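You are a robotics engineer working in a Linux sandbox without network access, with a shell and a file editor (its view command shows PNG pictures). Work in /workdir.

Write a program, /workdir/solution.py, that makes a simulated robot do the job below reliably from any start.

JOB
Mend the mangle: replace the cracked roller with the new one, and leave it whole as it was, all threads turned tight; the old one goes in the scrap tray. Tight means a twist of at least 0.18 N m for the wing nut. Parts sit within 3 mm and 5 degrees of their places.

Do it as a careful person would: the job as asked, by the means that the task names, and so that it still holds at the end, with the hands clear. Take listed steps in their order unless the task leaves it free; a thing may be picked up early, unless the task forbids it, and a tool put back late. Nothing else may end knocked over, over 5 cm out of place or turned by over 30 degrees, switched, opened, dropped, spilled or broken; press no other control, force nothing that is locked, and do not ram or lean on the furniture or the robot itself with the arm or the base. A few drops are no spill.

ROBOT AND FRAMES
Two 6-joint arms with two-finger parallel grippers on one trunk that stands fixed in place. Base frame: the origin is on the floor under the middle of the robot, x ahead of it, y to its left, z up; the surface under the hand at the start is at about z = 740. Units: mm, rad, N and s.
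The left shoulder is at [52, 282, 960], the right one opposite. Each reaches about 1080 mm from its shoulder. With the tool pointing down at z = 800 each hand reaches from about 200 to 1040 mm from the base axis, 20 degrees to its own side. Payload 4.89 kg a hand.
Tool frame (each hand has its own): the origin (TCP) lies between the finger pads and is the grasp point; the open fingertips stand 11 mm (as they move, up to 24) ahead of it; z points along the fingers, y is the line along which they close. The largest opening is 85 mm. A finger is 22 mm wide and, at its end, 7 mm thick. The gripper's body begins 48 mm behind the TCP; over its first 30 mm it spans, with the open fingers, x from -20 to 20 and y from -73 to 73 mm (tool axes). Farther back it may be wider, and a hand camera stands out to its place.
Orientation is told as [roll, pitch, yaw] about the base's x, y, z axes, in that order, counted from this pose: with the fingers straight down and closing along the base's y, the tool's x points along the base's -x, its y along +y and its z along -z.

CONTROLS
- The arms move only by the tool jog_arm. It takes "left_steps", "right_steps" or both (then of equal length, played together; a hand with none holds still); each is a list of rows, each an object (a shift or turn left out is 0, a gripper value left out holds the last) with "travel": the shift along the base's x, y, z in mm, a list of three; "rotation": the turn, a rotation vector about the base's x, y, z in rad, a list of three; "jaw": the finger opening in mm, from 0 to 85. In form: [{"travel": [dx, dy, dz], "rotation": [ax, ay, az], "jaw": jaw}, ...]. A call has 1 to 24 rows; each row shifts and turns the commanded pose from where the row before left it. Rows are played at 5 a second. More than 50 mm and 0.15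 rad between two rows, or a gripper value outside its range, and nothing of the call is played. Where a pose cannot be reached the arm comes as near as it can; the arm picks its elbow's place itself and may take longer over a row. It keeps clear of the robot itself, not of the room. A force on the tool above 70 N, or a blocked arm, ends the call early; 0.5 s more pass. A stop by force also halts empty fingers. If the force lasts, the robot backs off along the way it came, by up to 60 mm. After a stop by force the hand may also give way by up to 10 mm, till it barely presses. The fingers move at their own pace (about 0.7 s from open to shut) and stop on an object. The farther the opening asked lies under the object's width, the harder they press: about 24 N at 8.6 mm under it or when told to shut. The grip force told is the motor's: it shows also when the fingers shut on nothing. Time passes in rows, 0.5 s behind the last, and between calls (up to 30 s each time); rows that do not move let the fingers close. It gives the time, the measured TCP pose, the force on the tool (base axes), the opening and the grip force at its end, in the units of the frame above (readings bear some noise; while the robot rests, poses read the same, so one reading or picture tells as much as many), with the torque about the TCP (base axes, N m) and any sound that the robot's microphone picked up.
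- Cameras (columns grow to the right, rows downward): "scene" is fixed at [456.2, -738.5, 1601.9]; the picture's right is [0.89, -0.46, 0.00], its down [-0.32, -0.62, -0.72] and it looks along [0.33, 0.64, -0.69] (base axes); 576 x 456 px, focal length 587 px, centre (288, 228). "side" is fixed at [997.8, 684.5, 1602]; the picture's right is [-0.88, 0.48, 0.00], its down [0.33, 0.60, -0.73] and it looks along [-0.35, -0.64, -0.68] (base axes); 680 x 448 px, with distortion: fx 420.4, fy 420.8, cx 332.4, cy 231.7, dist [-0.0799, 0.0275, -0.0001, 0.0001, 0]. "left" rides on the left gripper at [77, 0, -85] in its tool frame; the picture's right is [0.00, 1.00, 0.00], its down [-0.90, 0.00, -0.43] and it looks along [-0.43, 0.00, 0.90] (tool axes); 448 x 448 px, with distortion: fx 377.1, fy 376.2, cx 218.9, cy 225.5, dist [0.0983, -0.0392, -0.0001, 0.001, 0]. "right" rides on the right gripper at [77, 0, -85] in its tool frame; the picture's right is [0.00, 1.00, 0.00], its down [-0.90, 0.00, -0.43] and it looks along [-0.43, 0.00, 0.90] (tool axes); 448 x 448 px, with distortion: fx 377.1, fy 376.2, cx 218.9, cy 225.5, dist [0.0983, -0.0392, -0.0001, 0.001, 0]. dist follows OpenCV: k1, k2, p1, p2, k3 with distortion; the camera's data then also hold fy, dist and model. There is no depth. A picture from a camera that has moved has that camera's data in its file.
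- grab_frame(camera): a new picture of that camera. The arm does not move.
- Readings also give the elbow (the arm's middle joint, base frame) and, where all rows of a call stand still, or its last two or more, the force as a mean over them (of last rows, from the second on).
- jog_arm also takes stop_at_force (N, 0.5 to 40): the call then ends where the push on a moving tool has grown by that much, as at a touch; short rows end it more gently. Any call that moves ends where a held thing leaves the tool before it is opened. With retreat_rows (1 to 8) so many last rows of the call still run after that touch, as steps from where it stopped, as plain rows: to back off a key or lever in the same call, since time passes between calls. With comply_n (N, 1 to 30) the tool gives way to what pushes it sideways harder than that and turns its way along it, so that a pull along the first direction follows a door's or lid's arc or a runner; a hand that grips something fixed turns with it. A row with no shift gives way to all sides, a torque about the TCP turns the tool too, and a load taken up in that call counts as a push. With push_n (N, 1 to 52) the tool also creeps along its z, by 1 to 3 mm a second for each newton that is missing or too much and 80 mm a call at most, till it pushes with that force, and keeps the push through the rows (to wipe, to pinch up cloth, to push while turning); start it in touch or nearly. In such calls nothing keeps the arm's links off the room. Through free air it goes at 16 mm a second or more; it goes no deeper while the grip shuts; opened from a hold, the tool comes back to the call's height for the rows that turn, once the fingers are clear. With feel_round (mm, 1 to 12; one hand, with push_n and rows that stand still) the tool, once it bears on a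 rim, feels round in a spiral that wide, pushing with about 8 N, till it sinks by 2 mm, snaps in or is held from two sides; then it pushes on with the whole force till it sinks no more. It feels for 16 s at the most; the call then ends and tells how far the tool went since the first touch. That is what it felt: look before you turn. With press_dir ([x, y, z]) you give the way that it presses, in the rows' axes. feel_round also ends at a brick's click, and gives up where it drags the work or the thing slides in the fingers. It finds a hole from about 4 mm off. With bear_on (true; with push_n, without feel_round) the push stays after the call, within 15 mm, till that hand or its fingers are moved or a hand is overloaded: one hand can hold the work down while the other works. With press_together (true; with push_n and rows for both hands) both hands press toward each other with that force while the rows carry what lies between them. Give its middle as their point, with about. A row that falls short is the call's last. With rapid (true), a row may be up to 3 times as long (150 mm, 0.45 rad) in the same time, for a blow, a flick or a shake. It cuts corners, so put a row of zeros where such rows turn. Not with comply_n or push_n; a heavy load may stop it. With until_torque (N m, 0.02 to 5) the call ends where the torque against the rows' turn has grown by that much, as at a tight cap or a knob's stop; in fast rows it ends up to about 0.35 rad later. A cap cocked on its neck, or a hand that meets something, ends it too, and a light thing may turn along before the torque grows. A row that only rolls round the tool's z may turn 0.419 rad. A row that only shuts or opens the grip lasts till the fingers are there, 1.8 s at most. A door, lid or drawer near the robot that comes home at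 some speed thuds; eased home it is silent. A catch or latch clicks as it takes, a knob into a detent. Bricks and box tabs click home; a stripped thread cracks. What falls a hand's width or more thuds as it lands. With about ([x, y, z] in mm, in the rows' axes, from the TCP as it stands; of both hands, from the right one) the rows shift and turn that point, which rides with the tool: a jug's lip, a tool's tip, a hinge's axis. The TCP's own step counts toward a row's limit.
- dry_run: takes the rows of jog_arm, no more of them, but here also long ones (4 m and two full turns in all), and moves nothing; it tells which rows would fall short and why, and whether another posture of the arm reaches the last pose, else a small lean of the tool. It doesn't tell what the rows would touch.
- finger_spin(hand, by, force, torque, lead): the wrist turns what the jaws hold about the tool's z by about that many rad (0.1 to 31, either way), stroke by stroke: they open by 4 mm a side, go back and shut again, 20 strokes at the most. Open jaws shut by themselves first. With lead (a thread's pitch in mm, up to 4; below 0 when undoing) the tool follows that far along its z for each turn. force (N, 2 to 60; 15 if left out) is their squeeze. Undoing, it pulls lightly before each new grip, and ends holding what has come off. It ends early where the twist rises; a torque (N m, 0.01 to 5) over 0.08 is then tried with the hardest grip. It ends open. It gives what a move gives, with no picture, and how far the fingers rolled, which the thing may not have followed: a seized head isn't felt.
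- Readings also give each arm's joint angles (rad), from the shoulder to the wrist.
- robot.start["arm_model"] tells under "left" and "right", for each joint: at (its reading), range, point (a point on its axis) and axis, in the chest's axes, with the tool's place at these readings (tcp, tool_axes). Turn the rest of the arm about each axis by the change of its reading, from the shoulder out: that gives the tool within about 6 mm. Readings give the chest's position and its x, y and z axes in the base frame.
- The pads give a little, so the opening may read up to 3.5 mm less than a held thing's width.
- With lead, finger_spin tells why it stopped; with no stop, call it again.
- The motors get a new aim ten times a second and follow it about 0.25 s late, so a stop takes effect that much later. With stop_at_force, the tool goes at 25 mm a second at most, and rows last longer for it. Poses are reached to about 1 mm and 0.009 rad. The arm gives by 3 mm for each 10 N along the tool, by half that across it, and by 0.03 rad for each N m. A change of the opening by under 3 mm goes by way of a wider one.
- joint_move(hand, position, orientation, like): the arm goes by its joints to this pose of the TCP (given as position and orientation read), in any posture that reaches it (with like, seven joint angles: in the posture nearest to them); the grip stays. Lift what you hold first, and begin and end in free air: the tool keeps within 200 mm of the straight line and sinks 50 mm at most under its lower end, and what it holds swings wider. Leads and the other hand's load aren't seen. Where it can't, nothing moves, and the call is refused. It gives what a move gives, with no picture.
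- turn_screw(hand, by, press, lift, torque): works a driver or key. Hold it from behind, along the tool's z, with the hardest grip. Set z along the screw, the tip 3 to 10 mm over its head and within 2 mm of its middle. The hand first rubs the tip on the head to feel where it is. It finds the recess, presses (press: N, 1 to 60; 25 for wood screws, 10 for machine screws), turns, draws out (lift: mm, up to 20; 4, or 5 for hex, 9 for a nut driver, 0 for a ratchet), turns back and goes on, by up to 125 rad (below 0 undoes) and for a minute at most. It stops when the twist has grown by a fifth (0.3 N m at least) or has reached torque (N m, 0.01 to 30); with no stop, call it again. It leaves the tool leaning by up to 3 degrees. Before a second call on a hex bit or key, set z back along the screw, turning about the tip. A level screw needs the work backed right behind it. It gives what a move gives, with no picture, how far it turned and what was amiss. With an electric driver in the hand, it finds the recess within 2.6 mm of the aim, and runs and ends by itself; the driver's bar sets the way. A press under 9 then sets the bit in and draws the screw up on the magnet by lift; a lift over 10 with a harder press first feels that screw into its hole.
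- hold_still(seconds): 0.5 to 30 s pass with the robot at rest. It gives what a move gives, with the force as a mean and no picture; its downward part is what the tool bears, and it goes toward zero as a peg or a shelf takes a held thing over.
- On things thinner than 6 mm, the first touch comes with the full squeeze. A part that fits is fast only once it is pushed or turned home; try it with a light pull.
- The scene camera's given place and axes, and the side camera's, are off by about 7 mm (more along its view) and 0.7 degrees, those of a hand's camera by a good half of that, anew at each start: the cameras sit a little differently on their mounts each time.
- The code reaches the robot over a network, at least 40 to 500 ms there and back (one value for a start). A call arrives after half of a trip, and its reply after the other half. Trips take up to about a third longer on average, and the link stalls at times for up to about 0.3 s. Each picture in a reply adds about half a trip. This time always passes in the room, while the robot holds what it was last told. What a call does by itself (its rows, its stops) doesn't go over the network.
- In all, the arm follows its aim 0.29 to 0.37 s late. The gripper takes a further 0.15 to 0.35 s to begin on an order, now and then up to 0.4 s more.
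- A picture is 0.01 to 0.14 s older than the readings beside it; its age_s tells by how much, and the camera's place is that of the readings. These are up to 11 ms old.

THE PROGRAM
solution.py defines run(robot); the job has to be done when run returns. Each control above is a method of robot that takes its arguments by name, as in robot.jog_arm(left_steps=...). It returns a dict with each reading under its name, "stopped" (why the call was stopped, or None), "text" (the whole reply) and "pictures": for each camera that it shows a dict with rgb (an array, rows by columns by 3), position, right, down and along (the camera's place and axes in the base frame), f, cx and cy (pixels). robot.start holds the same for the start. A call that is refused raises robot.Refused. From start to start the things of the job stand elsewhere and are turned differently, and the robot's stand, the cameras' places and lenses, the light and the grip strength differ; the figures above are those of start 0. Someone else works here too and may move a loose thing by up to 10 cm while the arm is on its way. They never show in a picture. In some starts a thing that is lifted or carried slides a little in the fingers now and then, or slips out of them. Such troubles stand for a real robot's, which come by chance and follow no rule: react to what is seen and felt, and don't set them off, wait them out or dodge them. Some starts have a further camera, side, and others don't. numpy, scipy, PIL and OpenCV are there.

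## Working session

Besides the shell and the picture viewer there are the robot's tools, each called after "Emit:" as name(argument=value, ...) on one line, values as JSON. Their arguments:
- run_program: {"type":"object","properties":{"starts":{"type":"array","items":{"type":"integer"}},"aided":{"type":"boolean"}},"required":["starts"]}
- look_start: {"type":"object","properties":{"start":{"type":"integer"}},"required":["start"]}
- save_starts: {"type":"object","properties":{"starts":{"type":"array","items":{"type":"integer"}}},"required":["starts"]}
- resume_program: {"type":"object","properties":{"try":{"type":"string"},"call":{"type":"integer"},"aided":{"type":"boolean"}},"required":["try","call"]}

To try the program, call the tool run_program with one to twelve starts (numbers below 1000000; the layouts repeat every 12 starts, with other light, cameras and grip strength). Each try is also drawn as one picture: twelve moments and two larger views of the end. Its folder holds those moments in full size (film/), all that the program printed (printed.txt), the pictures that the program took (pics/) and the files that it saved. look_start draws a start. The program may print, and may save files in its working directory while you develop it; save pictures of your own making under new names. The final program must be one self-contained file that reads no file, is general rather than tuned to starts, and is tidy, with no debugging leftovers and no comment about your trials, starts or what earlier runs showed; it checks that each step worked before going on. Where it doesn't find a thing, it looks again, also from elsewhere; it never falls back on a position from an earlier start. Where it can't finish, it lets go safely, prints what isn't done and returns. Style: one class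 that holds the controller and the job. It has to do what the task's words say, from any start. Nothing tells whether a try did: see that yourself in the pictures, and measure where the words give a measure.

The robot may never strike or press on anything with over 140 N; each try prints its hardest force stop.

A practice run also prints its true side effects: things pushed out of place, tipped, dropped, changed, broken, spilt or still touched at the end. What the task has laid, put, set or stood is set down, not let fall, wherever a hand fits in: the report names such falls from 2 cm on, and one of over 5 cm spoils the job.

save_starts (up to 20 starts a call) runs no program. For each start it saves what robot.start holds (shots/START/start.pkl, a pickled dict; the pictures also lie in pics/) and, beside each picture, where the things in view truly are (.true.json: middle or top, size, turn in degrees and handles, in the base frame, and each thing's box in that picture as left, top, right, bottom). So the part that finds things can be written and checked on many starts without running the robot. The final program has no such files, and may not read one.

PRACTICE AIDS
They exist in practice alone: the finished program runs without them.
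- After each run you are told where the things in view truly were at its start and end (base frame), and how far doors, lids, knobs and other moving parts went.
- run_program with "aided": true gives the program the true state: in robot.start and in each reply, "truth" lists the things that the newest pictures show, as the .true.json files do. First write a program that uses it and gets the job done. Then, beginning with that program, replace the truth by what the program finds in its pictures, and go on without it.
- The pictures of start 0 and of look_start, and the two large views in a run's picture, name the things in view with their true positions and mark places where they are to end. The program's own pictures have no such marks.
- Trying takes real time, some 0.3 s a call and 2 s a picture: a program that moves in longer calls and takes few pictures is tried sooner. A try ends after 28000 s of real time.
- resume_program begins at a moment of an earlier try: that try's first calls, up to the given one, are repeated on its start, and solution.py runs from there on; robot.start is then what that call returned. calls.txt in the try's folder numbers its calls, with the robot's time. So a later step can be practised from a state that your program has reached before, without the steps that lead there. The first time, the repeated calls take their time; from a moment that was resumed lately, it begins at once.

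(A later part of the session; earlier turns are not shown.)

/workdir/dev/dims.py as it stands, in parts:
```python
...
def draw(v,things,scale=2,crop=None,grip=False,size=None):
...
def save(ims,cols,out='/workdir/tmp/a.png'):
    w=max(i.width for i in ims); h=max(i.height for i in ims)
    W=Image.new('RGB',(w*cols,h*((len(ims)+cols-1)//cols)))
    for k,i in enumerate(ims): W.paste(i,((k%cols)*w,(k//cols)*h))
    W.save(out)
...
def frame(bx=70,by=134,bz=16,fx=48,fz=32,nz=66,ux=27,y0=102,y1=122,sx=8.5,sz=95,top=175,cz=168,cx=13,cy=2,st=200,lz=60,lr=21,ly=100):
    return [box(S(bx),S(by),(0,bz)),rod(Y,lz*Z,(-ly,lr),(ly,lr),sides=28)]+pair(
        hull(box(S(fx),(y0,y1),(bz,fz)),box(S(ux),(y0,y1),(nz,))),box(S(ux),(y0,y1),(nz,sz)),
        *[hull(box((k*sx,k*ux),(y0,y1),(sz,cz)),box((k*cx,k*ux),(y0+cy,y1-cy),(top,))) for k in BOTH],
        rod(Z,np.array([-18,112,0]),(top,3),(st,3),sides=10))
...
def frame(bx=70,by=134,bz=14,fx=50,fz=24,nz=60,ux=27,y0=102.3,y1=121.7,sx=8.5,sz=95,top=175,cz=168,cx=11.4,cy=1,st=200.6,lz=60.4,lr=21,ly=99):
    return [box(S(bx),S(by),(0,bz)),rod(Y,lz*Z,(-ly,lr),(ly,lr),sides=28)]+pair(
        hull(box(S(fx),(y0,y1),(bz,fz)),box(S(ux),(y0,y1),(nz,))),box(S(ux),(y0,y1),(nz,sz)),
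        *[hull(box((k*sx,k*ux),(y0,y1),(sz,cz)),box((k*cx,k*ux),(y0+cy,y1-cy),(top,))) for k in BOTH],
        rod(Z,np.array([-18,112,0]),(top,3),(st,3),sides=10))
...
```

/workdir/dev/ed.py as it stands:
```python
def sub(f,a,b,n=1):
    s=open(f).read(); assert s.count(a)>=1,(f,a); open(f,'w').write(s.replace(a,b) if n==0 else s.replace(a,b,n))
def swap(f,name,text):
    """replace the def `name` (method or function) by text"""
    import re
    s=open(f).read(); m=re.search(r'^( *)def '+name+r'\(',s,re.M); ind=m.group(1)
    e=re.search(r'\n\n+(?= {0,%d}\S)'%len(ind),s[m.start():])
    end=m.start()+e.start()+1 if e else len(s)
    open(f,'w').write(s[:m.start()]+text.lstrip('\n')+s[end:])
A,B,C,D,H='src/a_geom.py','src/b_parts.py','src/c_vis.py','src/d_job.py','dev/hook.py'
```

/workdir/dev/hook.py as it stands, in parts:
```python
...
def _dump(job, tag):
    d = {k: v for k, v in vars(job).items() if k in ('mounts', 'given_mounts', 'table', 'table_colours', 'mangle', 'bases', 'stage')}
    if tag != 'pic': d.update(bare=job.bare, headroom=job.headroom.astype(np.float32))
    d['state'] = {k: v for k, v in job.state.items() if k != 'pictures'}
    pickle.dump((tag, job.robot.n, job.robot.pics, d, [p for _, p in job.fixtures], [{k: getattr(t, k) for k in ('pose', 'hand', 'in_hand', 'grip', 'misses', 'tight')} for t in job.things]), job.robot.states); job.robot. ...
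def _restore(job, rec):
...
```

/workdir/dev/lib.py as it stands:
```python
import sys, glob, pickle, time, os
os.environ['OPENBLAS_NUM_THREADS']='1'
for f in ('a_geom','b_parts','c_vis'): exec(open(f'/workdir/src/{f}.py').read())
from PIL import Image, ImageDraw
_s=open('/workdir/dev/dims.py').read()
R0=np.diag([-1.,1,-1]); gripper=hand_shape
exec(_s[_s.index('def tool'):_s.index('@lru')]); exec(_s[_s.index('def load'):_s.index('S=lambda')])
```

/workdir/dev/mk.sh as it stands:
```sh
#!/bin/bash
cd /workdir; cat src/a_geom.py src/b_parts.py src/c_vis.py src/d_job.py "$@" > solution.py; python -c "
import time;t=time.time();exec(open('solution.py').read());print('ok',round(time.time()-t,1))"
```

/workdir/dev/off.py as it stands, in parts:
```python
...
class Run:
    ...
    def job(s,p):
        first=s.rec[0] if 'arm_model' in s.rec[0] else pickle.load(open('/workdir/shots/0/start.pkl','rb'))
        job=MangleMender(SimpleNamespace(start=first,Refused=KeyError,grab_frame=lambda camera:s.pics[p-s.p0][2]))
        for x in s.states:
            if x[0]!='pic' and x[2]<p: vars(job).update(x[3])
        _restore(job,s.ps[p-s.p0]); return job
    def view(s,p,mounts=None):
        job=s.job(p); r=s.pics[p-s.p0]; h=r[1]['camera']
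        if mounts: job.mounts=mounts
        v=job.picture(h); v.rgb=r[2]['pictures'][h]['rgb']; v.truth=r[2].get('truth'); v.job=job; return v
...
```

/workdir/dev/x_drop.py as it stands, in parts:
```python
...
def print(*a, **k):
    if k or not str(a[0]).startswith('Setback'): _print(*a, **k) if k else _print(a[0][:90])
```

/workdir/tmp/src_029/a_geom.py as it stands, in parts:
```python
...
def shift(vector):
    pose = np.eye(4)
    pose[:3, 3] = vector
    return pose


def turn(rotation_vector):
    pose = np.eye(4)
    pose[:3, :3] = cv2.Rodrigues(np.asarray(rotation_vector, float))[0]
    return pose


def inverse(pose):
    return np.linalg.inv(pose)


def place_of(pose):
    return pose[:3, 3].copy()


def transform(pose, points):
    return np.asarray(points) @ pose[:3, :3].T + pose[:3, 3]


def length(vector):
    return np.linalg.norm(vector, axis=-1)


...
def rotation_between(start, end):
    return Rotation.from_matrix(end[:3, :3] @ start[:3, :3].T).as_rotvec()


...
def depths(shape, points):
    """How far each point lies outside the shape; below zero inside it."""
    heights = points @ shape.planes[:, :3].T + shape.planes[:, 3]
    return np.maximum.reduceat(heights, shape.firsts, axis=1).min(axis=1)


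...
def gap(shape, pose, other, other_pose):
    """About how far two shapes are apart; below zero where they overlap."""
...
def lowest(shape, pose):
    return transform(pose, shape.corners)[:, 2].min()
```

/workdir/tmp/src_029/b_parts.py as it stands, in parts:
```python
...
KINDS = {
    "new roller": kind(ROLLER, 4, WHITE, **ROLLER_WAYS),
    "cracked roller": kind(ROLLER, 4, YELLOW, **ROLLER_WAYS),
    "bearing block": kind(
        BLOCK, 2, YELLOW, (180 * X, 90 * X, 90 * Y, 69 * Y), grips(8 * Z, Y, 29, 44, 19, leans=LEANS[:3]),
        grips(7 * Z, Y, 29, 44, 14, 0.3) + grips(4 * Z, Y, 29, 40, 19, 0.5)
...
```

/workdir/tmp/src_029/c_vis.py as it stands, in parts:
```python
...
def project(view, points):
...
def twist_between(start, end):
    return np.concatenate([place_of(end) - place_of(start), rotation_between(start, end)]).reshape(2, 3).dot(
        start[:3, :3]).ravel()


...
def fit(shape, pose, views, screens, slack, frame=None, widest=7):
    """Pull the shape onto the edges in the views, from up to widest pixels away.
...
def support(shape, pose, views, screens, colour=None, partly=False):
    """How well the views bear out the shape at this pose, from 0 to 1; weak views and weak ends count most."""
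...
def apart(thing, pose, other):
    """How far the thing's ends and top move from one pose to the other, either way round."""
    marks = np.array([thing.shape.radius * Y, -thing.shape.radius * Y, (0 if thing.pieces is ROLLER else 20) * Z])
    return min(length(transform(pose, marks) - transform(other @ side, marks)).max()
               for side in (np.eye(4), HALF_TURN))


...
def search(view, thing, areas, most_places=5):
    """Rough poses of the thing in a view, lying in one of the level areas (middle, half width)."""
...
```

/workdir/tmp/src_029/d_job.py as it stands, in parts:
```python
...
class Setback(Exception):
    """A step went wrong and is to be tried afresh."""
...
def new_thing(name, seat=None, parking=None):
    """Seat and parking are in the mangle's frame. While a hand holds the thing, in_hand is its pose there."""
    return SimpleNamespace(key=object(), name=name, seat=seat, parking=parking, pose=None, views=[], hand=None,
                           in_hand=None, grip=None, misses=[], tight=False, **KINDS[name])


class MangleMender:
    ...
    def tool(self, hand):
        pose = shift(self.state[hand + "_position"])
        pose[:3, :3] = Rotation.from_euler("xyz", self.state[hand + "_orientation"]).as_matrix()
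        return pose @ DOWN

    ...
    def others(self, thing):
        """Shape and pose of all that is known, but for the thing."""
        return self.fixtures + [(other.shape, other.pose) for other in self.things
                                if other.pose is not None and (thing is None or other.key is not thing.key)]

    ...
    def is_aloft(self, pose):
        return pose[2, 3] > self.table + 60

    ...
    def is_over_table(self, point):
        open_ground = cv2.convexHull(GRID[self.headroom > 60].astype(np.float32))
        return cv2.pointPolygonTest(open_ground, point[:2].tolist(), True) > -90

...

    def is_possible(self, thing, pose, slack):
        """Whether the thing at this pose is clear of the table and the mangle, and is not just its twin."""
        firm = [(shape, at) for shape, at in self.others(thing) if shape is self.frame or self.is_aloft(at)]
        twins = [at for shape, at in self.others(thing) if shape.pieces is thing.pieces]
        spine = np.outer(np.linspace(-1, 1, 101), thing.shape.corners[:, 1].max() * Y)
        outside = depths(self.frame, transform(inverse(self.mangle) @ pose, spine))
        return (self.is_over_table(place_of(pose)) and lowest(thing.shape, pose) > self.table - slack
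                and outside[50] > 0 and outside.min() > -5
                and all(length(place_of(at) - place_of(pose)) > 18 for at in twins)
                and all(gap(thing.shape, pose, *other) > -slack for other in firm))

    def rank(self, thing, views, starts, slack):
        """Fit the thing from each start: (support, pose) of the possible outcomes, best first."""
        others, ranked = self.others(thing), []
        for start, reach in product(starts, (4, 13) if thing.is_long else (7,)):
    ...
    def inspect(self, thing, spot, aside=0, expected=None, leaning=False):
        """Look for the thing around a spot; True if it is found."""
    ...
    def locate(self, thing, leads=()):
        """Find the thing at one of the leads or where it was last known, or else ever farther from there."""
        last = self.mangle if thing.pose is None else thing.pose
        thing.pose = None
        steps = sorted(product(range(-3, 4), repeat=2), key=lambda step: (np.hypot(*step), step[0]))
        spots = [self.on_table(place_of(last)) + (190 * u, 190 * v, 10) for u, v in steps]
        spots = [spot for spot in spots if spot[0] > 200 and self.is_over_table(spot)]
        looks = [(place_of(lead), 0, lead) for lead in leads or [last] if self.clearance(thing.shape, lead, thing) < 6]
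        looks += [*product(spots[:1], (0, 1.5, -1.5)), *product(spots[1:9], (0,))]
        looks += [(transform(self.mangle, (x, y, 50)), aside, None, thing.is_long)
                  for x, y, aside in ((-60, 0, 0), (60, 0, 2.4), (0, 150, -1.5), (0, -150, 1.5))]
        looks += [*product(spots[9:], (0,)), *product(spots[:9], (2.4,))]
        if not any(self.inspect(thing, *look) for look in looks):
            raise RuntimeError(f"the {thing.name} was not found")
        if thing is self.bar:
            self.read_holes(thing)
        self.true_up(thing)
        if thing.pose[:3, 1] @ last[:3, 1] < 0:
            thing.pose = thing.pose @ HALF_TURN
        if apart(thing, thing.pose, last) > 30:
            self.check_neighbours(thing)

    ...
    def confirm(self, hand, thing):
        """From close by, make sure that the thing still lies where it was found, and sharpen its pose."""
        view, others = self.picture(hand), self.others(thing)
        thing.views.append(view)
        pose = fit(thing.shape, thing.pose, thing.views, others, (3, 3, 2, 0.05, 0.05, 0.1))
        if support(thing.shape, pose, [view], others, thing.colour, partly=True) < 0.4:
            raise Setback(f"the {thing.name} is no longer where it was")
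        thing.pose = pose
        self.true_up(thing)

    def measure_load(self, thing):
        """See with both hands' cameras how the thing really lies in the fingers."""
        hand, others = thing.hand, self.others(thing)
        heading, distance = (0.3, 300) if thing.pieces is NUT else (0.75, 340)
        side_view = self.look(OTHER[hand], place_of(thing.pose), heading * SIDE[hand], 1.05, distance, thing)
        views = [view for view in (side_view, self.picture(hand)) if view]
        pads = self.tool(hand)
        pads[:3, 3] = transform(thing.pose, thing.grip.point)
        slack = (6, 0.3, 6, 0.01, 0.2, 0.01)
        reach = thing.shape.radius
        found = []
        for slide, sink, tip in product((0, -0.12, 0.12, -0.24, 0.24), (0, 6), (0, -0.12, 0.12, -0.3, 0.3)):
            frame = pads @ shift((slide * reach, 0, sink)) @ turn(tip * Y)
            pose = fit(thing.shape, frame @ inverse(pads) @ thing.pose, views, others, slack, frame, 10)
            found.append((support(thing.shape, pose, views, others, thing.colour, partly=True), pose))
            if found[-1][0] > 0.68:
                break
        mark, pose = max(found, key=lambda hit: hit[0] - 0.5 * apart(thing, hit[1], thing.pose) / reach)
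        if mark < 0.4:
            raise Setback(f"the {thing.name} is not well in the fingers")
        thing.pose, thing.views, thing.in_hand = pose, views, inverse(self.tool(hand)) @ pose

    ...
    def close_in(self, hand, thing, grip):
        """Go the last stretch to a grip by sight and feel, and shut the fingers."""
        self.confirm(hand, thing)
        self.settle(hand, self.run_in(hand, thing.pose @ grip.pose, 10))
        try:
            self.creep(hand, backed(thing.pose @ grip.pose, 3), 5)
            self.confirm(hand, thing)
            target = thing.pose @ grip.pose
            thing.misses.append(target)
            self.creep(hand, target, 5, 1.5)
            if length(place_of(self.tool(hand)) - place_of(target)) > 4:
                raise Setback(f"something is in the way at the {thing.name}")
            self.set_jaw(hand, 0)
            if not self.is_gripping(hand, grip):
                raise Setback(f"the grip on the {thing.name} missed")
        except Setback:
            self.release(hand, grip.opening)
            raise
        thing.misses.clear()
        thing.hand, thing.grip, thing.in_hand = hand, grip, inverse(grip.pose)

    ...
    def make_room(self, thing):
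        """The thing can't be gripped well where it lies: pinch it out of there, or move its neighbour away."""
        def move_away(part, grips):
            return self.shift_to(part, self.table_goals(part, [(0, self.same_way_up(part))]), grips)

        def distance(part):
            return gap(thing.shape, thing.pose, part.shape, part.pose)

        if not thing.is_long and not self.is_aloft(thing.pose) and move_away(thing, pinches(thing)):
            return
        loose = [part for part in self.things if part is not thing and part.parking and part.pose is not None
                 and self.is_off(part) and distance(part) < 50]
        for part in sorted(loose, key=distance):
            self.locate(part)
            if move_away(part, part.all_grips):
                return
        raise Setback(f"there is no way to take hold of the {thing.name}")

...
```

View /workdir/tmp/a.png

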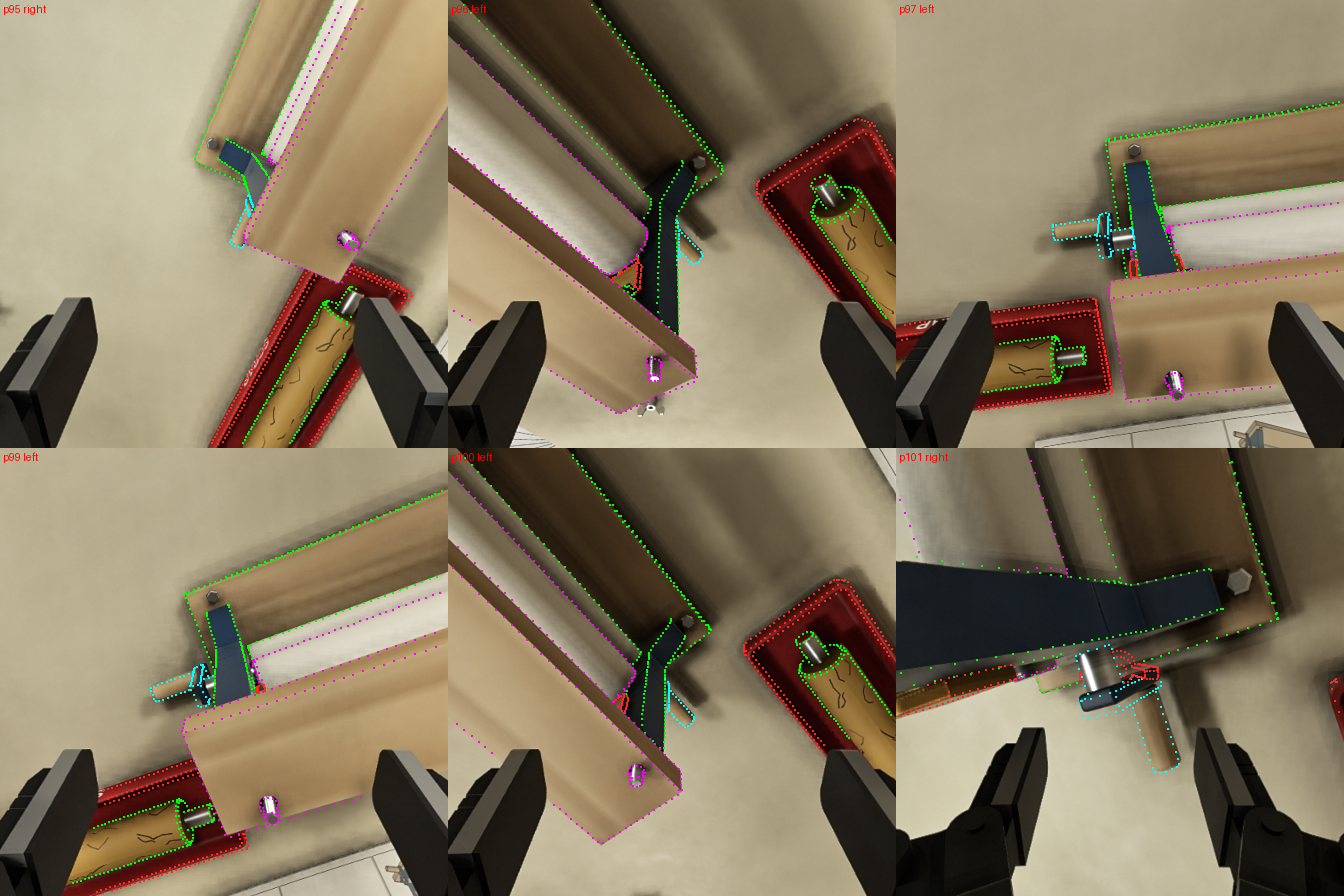

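```bash
cd /workdir && export OMP_NUM_THREADS=1; python - <<'E'
exec(open('dev/ed.py').read())
sub(D,'''    """Seat and parking are in the mangle's frame. While a hand holds the thing, in_hand is its pose there."""
    return SimpleNamespace(key=object(), name=name, seat=seat, parking=parking, pose=None, views=[], hand=None,
                           in_hand=None, grip=None, misses=[], tight=False, **KINDS[name])''','''    """Seat and parking are in the mangle's frame. While a hand holds the thing, in_hand is its pose there.

    Misses are grips that failed; doubts are places where the thing seemed to be but was not to be had."""
    return SimpleNamespace(key=object(), name=name, seat=seat, parking=parking, pose=None, views=[], hand=None,
                           in_hand=None, grip=None, misses=[], doubts=[], patience=2, tight=False, **KINDS[name])''')
swap(D,'is_possible','''
    def is_possible(self, thing, pose, slack):
        """Whether the thing at this pose is clear of table and mangle, and is neither its twin nor a phantom."""
        firm = [(shape, at) for shape, at in self.others(thing)
                if shape is self.frame or shape is self.crank or self.is_aloft(at)]
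        twins = [at for shape, at in self.others(thing) if shape.pieces is thing.pieces]
        spine = np.outer(np.linspace(-1, 1, 101), thing.shape.corners[:, 1].max() * Y)
        outside = depths(self.frame, transform(inverse(self.mangle) @ pose, spine))
        return (self.is_over_table(place_of(pose)) and lowest(thing.shape, pose) > self.table - slack
                and outside[50] > 0 and outside.min() > -5
                and sum(length(place - place_of(pose)) < 35 for place in thing.doubts) < thing.patience
                and all(length(place_of(at) - place_of(pose)) > 18 for at in twins)
                and all(gap(thing.shape, pose, *other) > -slack for other in firm))
''')
sub(D,'''        if not any(self.inspect(thing, *look) for look in looks):
            raise RuntimeError(f"the {thing.name} was not found")
''','''        while not any(self.inspect(thing, *look) for look in looks):
            if len(thing.doubts) < thing.patience:
                raise RuntimeError(f"the {thing.name} was not found")
            thing.patience += 4
''')
sub(D,'''            raise Setback(f"the {thing.name} is no longer where it was")''','''            thing.doubts.append(place_of(thing.pose))
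            raise Setback(f"the {thing.name} is no longer where it was")''')
sub(D,'''        raise Setback(f"there is no way to take hold of the {thing.name}")''','''        thing.doubts.append(place_of(thing.pose))
        raise Setback(f"there is no way to take hold of the {thing.name}")''')
sub(D,'''        thing.misses.clear()
''','''        thing.misses, thing.doubts = [], []
''')
E
grep -B1 -A3 "measure_load wing.*tilt7.7" runs/027*/log.txt | cut -c1-170; cat dev/t_load.py; python - <<'E'
exec(open('/workdir/dev/off.py').read())
r=Run('029_start116'); ims=[]
for p in (96,97):
    v=r.view(p); t=v.job.nuts[1]; c=project(v,t.pose[:3,3])*6; im=draw(v,[(t.shape,t.pose)],6); ims.append(im.crop((c[0]-400,c[1]-400,c[0]+400,c[1]+400)).resize((600,600)))
save(ims,2)
E
```

```text
runs/027_start92/log.txt-    1332s c643 p100 cpu141 lift wing nut [590.2, -199.8, 758.6] yaw89.8 tilt0.3 
runs/027_start92/log.txt:    1341s c648 p102 cpu144 measure_load wing nut [712.5, 38.3, 965.6] yaw115.2 tilt7.7  sup 0.31
runs/027_start92/log.txt-      stop 650 right stopped in row 5 (right hand): the force on the tool changed by as much as was asked; the  [] [713.7, 33.9, 976.9] op 3.9 F 
runs/027_start92/log.txt-      stop 651 right stopped in row 3 (right hand): the force on the tool changed by as much as was asked; the  [] [713.6, 33.9, 976.9] op 3.9 F 
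runs/027_start92/log.txt-      stop 652 right stopped in row 4 (right hand): it sank and bears again, or is held from two sides; the com [] [712.4, 36.1, 974.7] op 3.9 F 
exec(open('/workdir/dev/off.py').read())
import re,glob
from multiprocessing import Pool
def one(name):
    r=Run(name); out=[]
    for l in open(r.dir+'/log.txt'):
        m=re.search(r' p(\d+) cpu\d+ measure_load',l)
        if not m: continue
        p=int(m[1]); V=[r.view(q) for q in (p-1,p)]; j=V[-1].job; t=next(x for x in j.things if x.hand)
        if V[0].hand==V[1].hand: V=V[1:]
        c=[np.array(x['centre']) for v in V for x in v.truth or [] if x['name']==t.name]
        c=min(c,key=lambda c:length(c-t.pose[:3,3])) if c else np.full(3,np.nan)
        pads=j.tool(t.hand); pads[:3,3]=transform(t.pose,t.grip.point); O=j.others(t); F=[]
        for slide,sink,tip in product((0,-.12,.12,-.24,.24),(0,6),(0,-.12,.12,-.3,.3)):
            fr=pads@shift((slide*t.shape.radius,0,sink))@turn(tip*Y); q=fit(t.shape,fr@inverse(pads)@t.pose,V,O,(6,.3,6,.01,.2,.01),fr,10)
            F.append((support(t.shape,q,V,O,t.colour,partly=True),apart(t,q,t.pose),length(q[:3,3]-c),np.degrees(length(rotation_between(q,t.pose)))))
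            if F[0][0]>.75: break
        q=fit(t.shape,t.pose,V,O,(6,.3,6,.01,.2,.01),pads,4); N=(support(t.shape,q,V,O,t.colour,partly=True),apart(t,q,t.pose),length(q[:3,3]-c),np.degrees(length(rotation_between(q,t.pose))))
        out.append((t.name,name[:3]+name[9:],p,len(V),length(c-t.pose[:3,3]),np.array(F),np.array(N)))
    return out
R=sum(Pool(2).map(one,[d.split('/')[-1] for a in sys.argv[1:] for d in sorted(glob.glob(f'/workdir/runs/{a}_*'))],1),[])
pickle.dump(R,open('/workdir/tmp/load.pkl','wb'))
```

View /workdir/tmp/a.png

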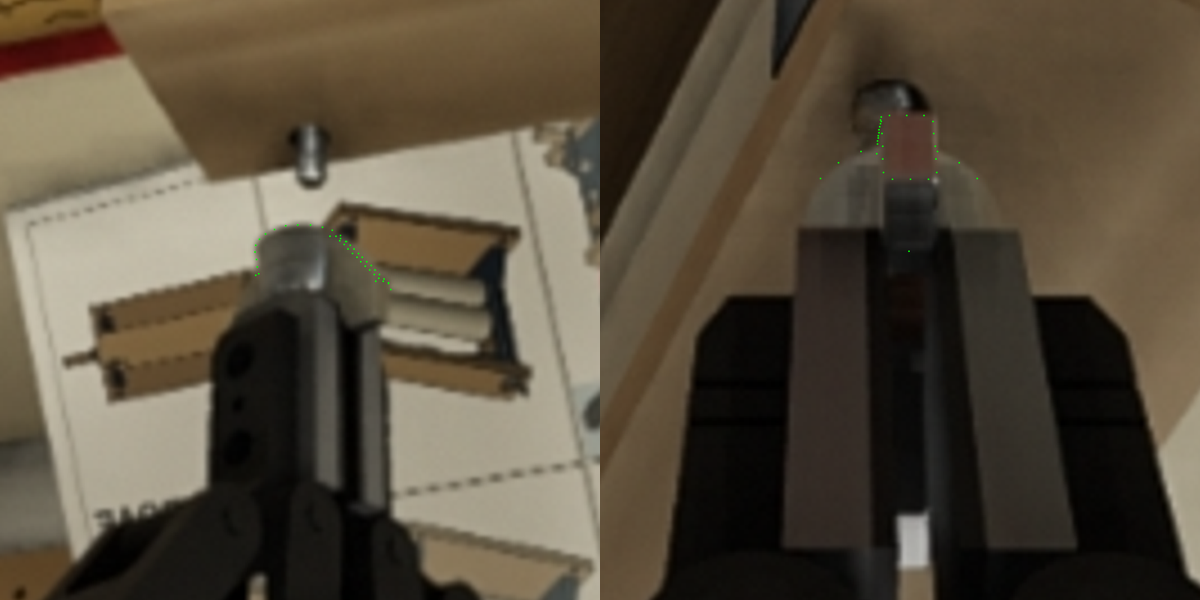

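```bash
cd /workdir && export OMP_NUM_THREADS=1; cat > dev/t_load2.py <<'E'
exec(open('/workdir/dev/off.py').read())
import re,glob
from multiprocessing import Pool
def one(name):
    r=Run(name); out=[]
    for l in open(r.dir+'/log.txt'):
        m=re.search(r' p(\d+) cpu\d+ measure_load',l)
        if not m: continue
        p=int(m[1]); V=[r.view(q) for q in (p-1,p)]; j=V[-1].job; t=next(x for x in j.things if x.hand)
        if V[0].hand==V[1].hand: V=V[1:]
        pads=j.tool(t.hand); pads[:3,3]=transform(t.pose,t.grip.point); O=j.others(t); F=[]
        for sl,w in (((6,.3,6,.01,.2,.01),10),((6,.3,6,.01,.2,.01),4),((2,.3,2,.01,.02,.01),4)):
            q=fit(t.shape,t.pose,V,O,sl,pads,w); tw=twist_between(pads,q@inverse(t.pose)@pads)
            F.append((support(t.shape,q,V,O,t.colour,partly=True),tw[0],tw[2],np.degrees(tw[4])))
        out.append((t.name,name[:3]+'_'+name[9:],p,len(V),np.array(F)))
    return out
R=sum(Pool(2).map(one,[d.split('/')[-1] for a in sys.argv[1:] for d in sorted(glob.glob(f'/workdir/runs/{a}_*'))],1),[])
pickle.dump(R,open('/workdir/tmp/load2.pkl','wb'))
for n in sorted({r[0] for r in R}):
    A=np.array([r[4] for r in R if r[0]==n]); print(n,len(A),'median',np.median(A,0).ravel())
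    for r in R:
        if r[0]==n and (abs(r[4][:,3]).max()>2.2 or r[4][:,0].min()<.6 or abs(r[4][:,1:3]).max()>2.5): print('   ',r[1:4],*r[4])
E
time python dev/t_load2.py 027 029
```

```text
bearing block 48 median [ 0.79 -0.37  0.42  1.83  0.8  -0.03  0.28  1.53  0.8  -0.03  0.12  1.28]
    ('027_95', 68, 2) [0.84 0.22 0.82 2.25] [0.84 0.21 0.82 2.23] [0.84 0.23 0.76 2.  ]
    ('029_111', 68, 2) [0.79 1.79 0.74 2.  ] [ 0.62  1.27 -0.4   3.62] [ 0.58  1.37 -0.61  1.1 ]
leaf spring 24 median [ 0.85 -0.99  0.25  0.17  0.85 -0.82  0.18  0.14  0.85 -0.79  0.18  0.14]
    ('029_111', 84, 2) [ 0.83 -1.75  3.35 -0.12] [ 0.76 -1.48  2.86  0.05] [ 0.75 -1.45  2.83  0.06]
new roller 27 median [ 0.71 -0.4   0.11  0.21  0.71 -0.37  0.1   0.05  0.71 -0.37  0.1   0.05]
    ('027_85', 56, 2) [ 0.76 -2.68 -0.15  0.14] [ 0.76 -2.47 -0.11  0.17] [ 0.76 -2.42 -0.11  0.18]
    ('029_111', 61, 2) [ 0.74 -1.36  3.81  0.57] [ 0.69 -1.08  3.46  0.72] [ 0.7  -1.08  3.39  0.66]
    ('029_115', 58, 2) [ 0.57  0.2  -1.73  0.03] [ 0.6  -0.05 -0.17  0.05] [ 0.6  -0.05 -0.17  0.05]
top bar 24 median [ 0.9   0.    0.49 -0.    0.89  0.    0.47 -0.03  0.89  0.    0.47 -0.03]
    ('027_85', 81, 2) [ 0.91 -1.04  6.59  0.13] [ 0.2  -1.16  0.02 -0.12] [ 0.2  -1.11  0.03 -0.09]
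wing nut 49 median [ 0.74  0.07  0.04 -0.02  0.73  0.06  0.13 -0.09  0.73  0.05  0.13 -0.04]
    ('027_92', 102, 2) [ 0.54 -0.38  1.23 -0.02] [ 0.51 -0.14  0.7  -0.35] [ 0.51 -0.13  0.68 -0.27]
    ('027_93', 98, 2) [ 0.54 -0.06  0.04 -0.99] [ 0.61 -0.38  0.21  0.03] [ 0.61 -0.37  0.19  0.04]
    ('027_94', 104, 2) [ 0.75 -1.37  2.82  2.68] [ 0.73 -1.21  2.55  2.29] [ 0.73 -0.71  2.16  0.5 ]
    ('029_117', 88, 2) [ 0.59  0.56 -2.43 -1.27] [ 0.6   0.39 -2.18 -1.32] [ 0.61  0.15 -1.97 -0.59]
    ('029_118', 100, 2) [ 0.65 -0.9   2.8   1.34] [ 0.64 -0.9   2.74  1.51] [ 0.65 -0.85  2.68  0.76]
real	0m45.159s
user	1m24.154s
sys	0m2.664s
```

```bash
cd /workdir && export OMP_NUM_THREADS=1; python - <<'E'
exec(open('dev/ed.py').read())
sub(D,'''        reach = thing.shape.radius
        found = []
        for slide, sink, tip in product((0, -0.12, 0.12, -0.24, 0.24), (0, 6), (0, -0.12, 0.12, -0.3, 0.3)):
            frame = pads @ shift((slide * reach, 0, sink)) @ turn(tip * Y)
            pose = fit(thing.shape, frame @ inverse(pads) @ thing.pose, views, others, slack, frame, 10)
            found.append((support(thing.shape, pose, views, others, thing.colour, partly=True), pose))
            if found[-1][0] > 0.68:
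                break
        mark, pose = max(found, key=lambda hit: hit[0] - 0.5 * apart(thing, hit[1], thing.pose) / reach)
''','''        reach = thing.shape.radius
        found = []
        for slide, tip, sink in product((0, -0.12, 0.12, -0.24, 0.24), (0, -0.12, 0.12, -0.3, 0.3), (0, 3, 7)):
            frame = pads @ shift((slide * reach, 0, sink)) @ turn(tip * Y)
            pose = fit(thing.shape, frame @ inverse(pads) @ thing.pose, views, others, slack, frame, 10)
            mark = support(thing.shape, pose, views, others, thing.colour, partly=True)
            tipped = length(rotation_between(thing.pose, pose))
            found.append((mark - 0.5 * apart(thing, pose, thing.pose) / reach - min(0.2, 2 * tipped), mark, pose))
            if mark > 0.68:
                break
        _, mark, pose = max(found, key=lambda hit: hit[0])
''')
E
cat > dev/t_load3.py <<'E'
exec(open('/workdir/dev/off.py').read())
import re,glob
from multiprocessing import Pool
def one(name):
    r=Run(name); out=[]
    for l in open(r.dir+'/log.txt'):
        m=re.search(r' p(\d+) cpu\d+ measure_load',l)
        if not m: continue
        p=int(m[1]); V=[r.view(q) for q in (p-1,p)]; j=V[-1].job; t=next(x for x in j.things if x.hand)
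        j.look=lambda *a: V[0] if V[0].hand!=V[1].hand else None; j.picture=lambda h:V[1]; P=t.pose
        c=[np.array(x['centre']) for v in V for x in v.truth or [] if x['name']==t.name]
        c=min(c,key=lambda c:length(c-t.pose[:3,3])) if c else np.full(3,np.nan)
        try: j.measure_load(t); ok=support(t.shape,t.pose,t.views,j.others(t),t.colour,partly=True)
        except Setback: ok=0
        out.append((t.name,name[:3]+'_'+name[9:],p,np.array([ok,length(t.pose[:3,3]-P[:3,3]),np.degrees(length(rotation_between(P,t.pose))),length(t.pose[:3,3]-c)])))
    return out
R=sum(Pool(2).map(one,[d.split('/')[-1] for a in sys.argv[1:] for d in sorted(glob.glob(f'/workdir/runs/{a}_*'))],1),[])
for n in sorted({r[0] for r in R}):
    A=np.array([r[3] for r in R if r[0]==n]); print(n,len(A),'median',np.nanmedian(A,0))
    for r in R:
        if r[0]==n and (r[3][0]<.58 or r[3][1]>3 or r[3][2]>2.6 or r[3][3]>2): print('   ',*r[1:])
E
time python dev/t_load3.py 023 026 027 029
```

```text
bearing block 88 median [0.79 0.75 1.82 0.89]
leaf spring 47 median [0.85 1.31 0.56 0.95]
    029_111 84 [0.83 3.79 0.84  nan]
new roller 54 median [0.71 0.9  0.4  0.83]
    023_56 63 [0.72 1.8  0.93 2.06]
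    029_111 61 [0.74 4.04 0.57  nan]
top bar 44 median [0.9  0.79 0.34 0.83]
    027_85 81 [0.91 6.67 0.21  nan]
wing nut 92 median [0.73 0.87 0.46 0.67]
    023_56 116 [0.7  3.19 2.71 2.45]
    027_92 102 [0.56 1.32 0.45  nan]
    027_94 104 [0.75 3.02 2.7   nan]
    029_118 100 [0.67 3.08 0.28  nan]
real	1m40.875s
user	3m14.337s
sys	0m3.239s
```

```bash
cd /workdir && cat dev/x_drop.py; sed -i "s/'misses', 'tight')/'misses', 'tight', 'doubts', 'patience')/" dev/hook.py; dev/mk.sh dev/hook.py dev/x_drop.py
```

```text
def _extra(job):
    rng = np.random.default_rng(int(job.state['pictures']['left']['rgb'].sum()) + _SEED)
    play, close_in, st = job.play, job.close_in, dict(left=None, n={})
    def closing(hand, th, grip):
        st['left'] = None; close_in(hand, th, grip)
        if st['n'].get(job.stage, 0) < 1 and rng.random() < _P: st['left'] = rng.uniform(10, 560)
    def playing(hand, rows, **o):
        th = job.load(hand)
        if th and st['left'] is not None:
            for k, row in enumerate(rows):
                st['left'] -= length(np.array(row.get('travel', [0, 0, 0.])))
                if st['left'] < 0:
                    st['left'] = None; st['n'][job.stage] = st['n'].get(job.stage, 0) + 1
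                    rows = rows[:k] + [dict(row, jaw=min(85, th.grip.width + 20))] + rows[k + 1:k + 4]
                    for a in range(0, len(rows), 24): job.robot.jog_arm(**{hand + '_steps': rows[a:a + 24]}, **o)
                    job.state = job.robot.jog_arm(**{hand + '_steps': [{}, {}, {'jaw': 0}]})
                    _log('  DROP', th.name, job.robot.n, job.state[hand + '_position'], job.opening(hand))
                    job.follow_load(th); return False
        return play(hand, rows, **o)
    job.play, job.close_in = playing, closing
_SEED, _P = 1, 0.6
_print = print
def print(*a, **k):
    if k or not str(a[0]).startswith('Setback'): _print(*a, **k) if k else _print(a[0][:90])
ok
```

```bash
cd /workdir && sed -i 's/_SEED, _P = 1, 0.6/_SEED, _P = 2, 0.55/' dev/x_drop.py; dev/mk.sh dev/hook.py dev/x_drop.py
```

```text
ok
```

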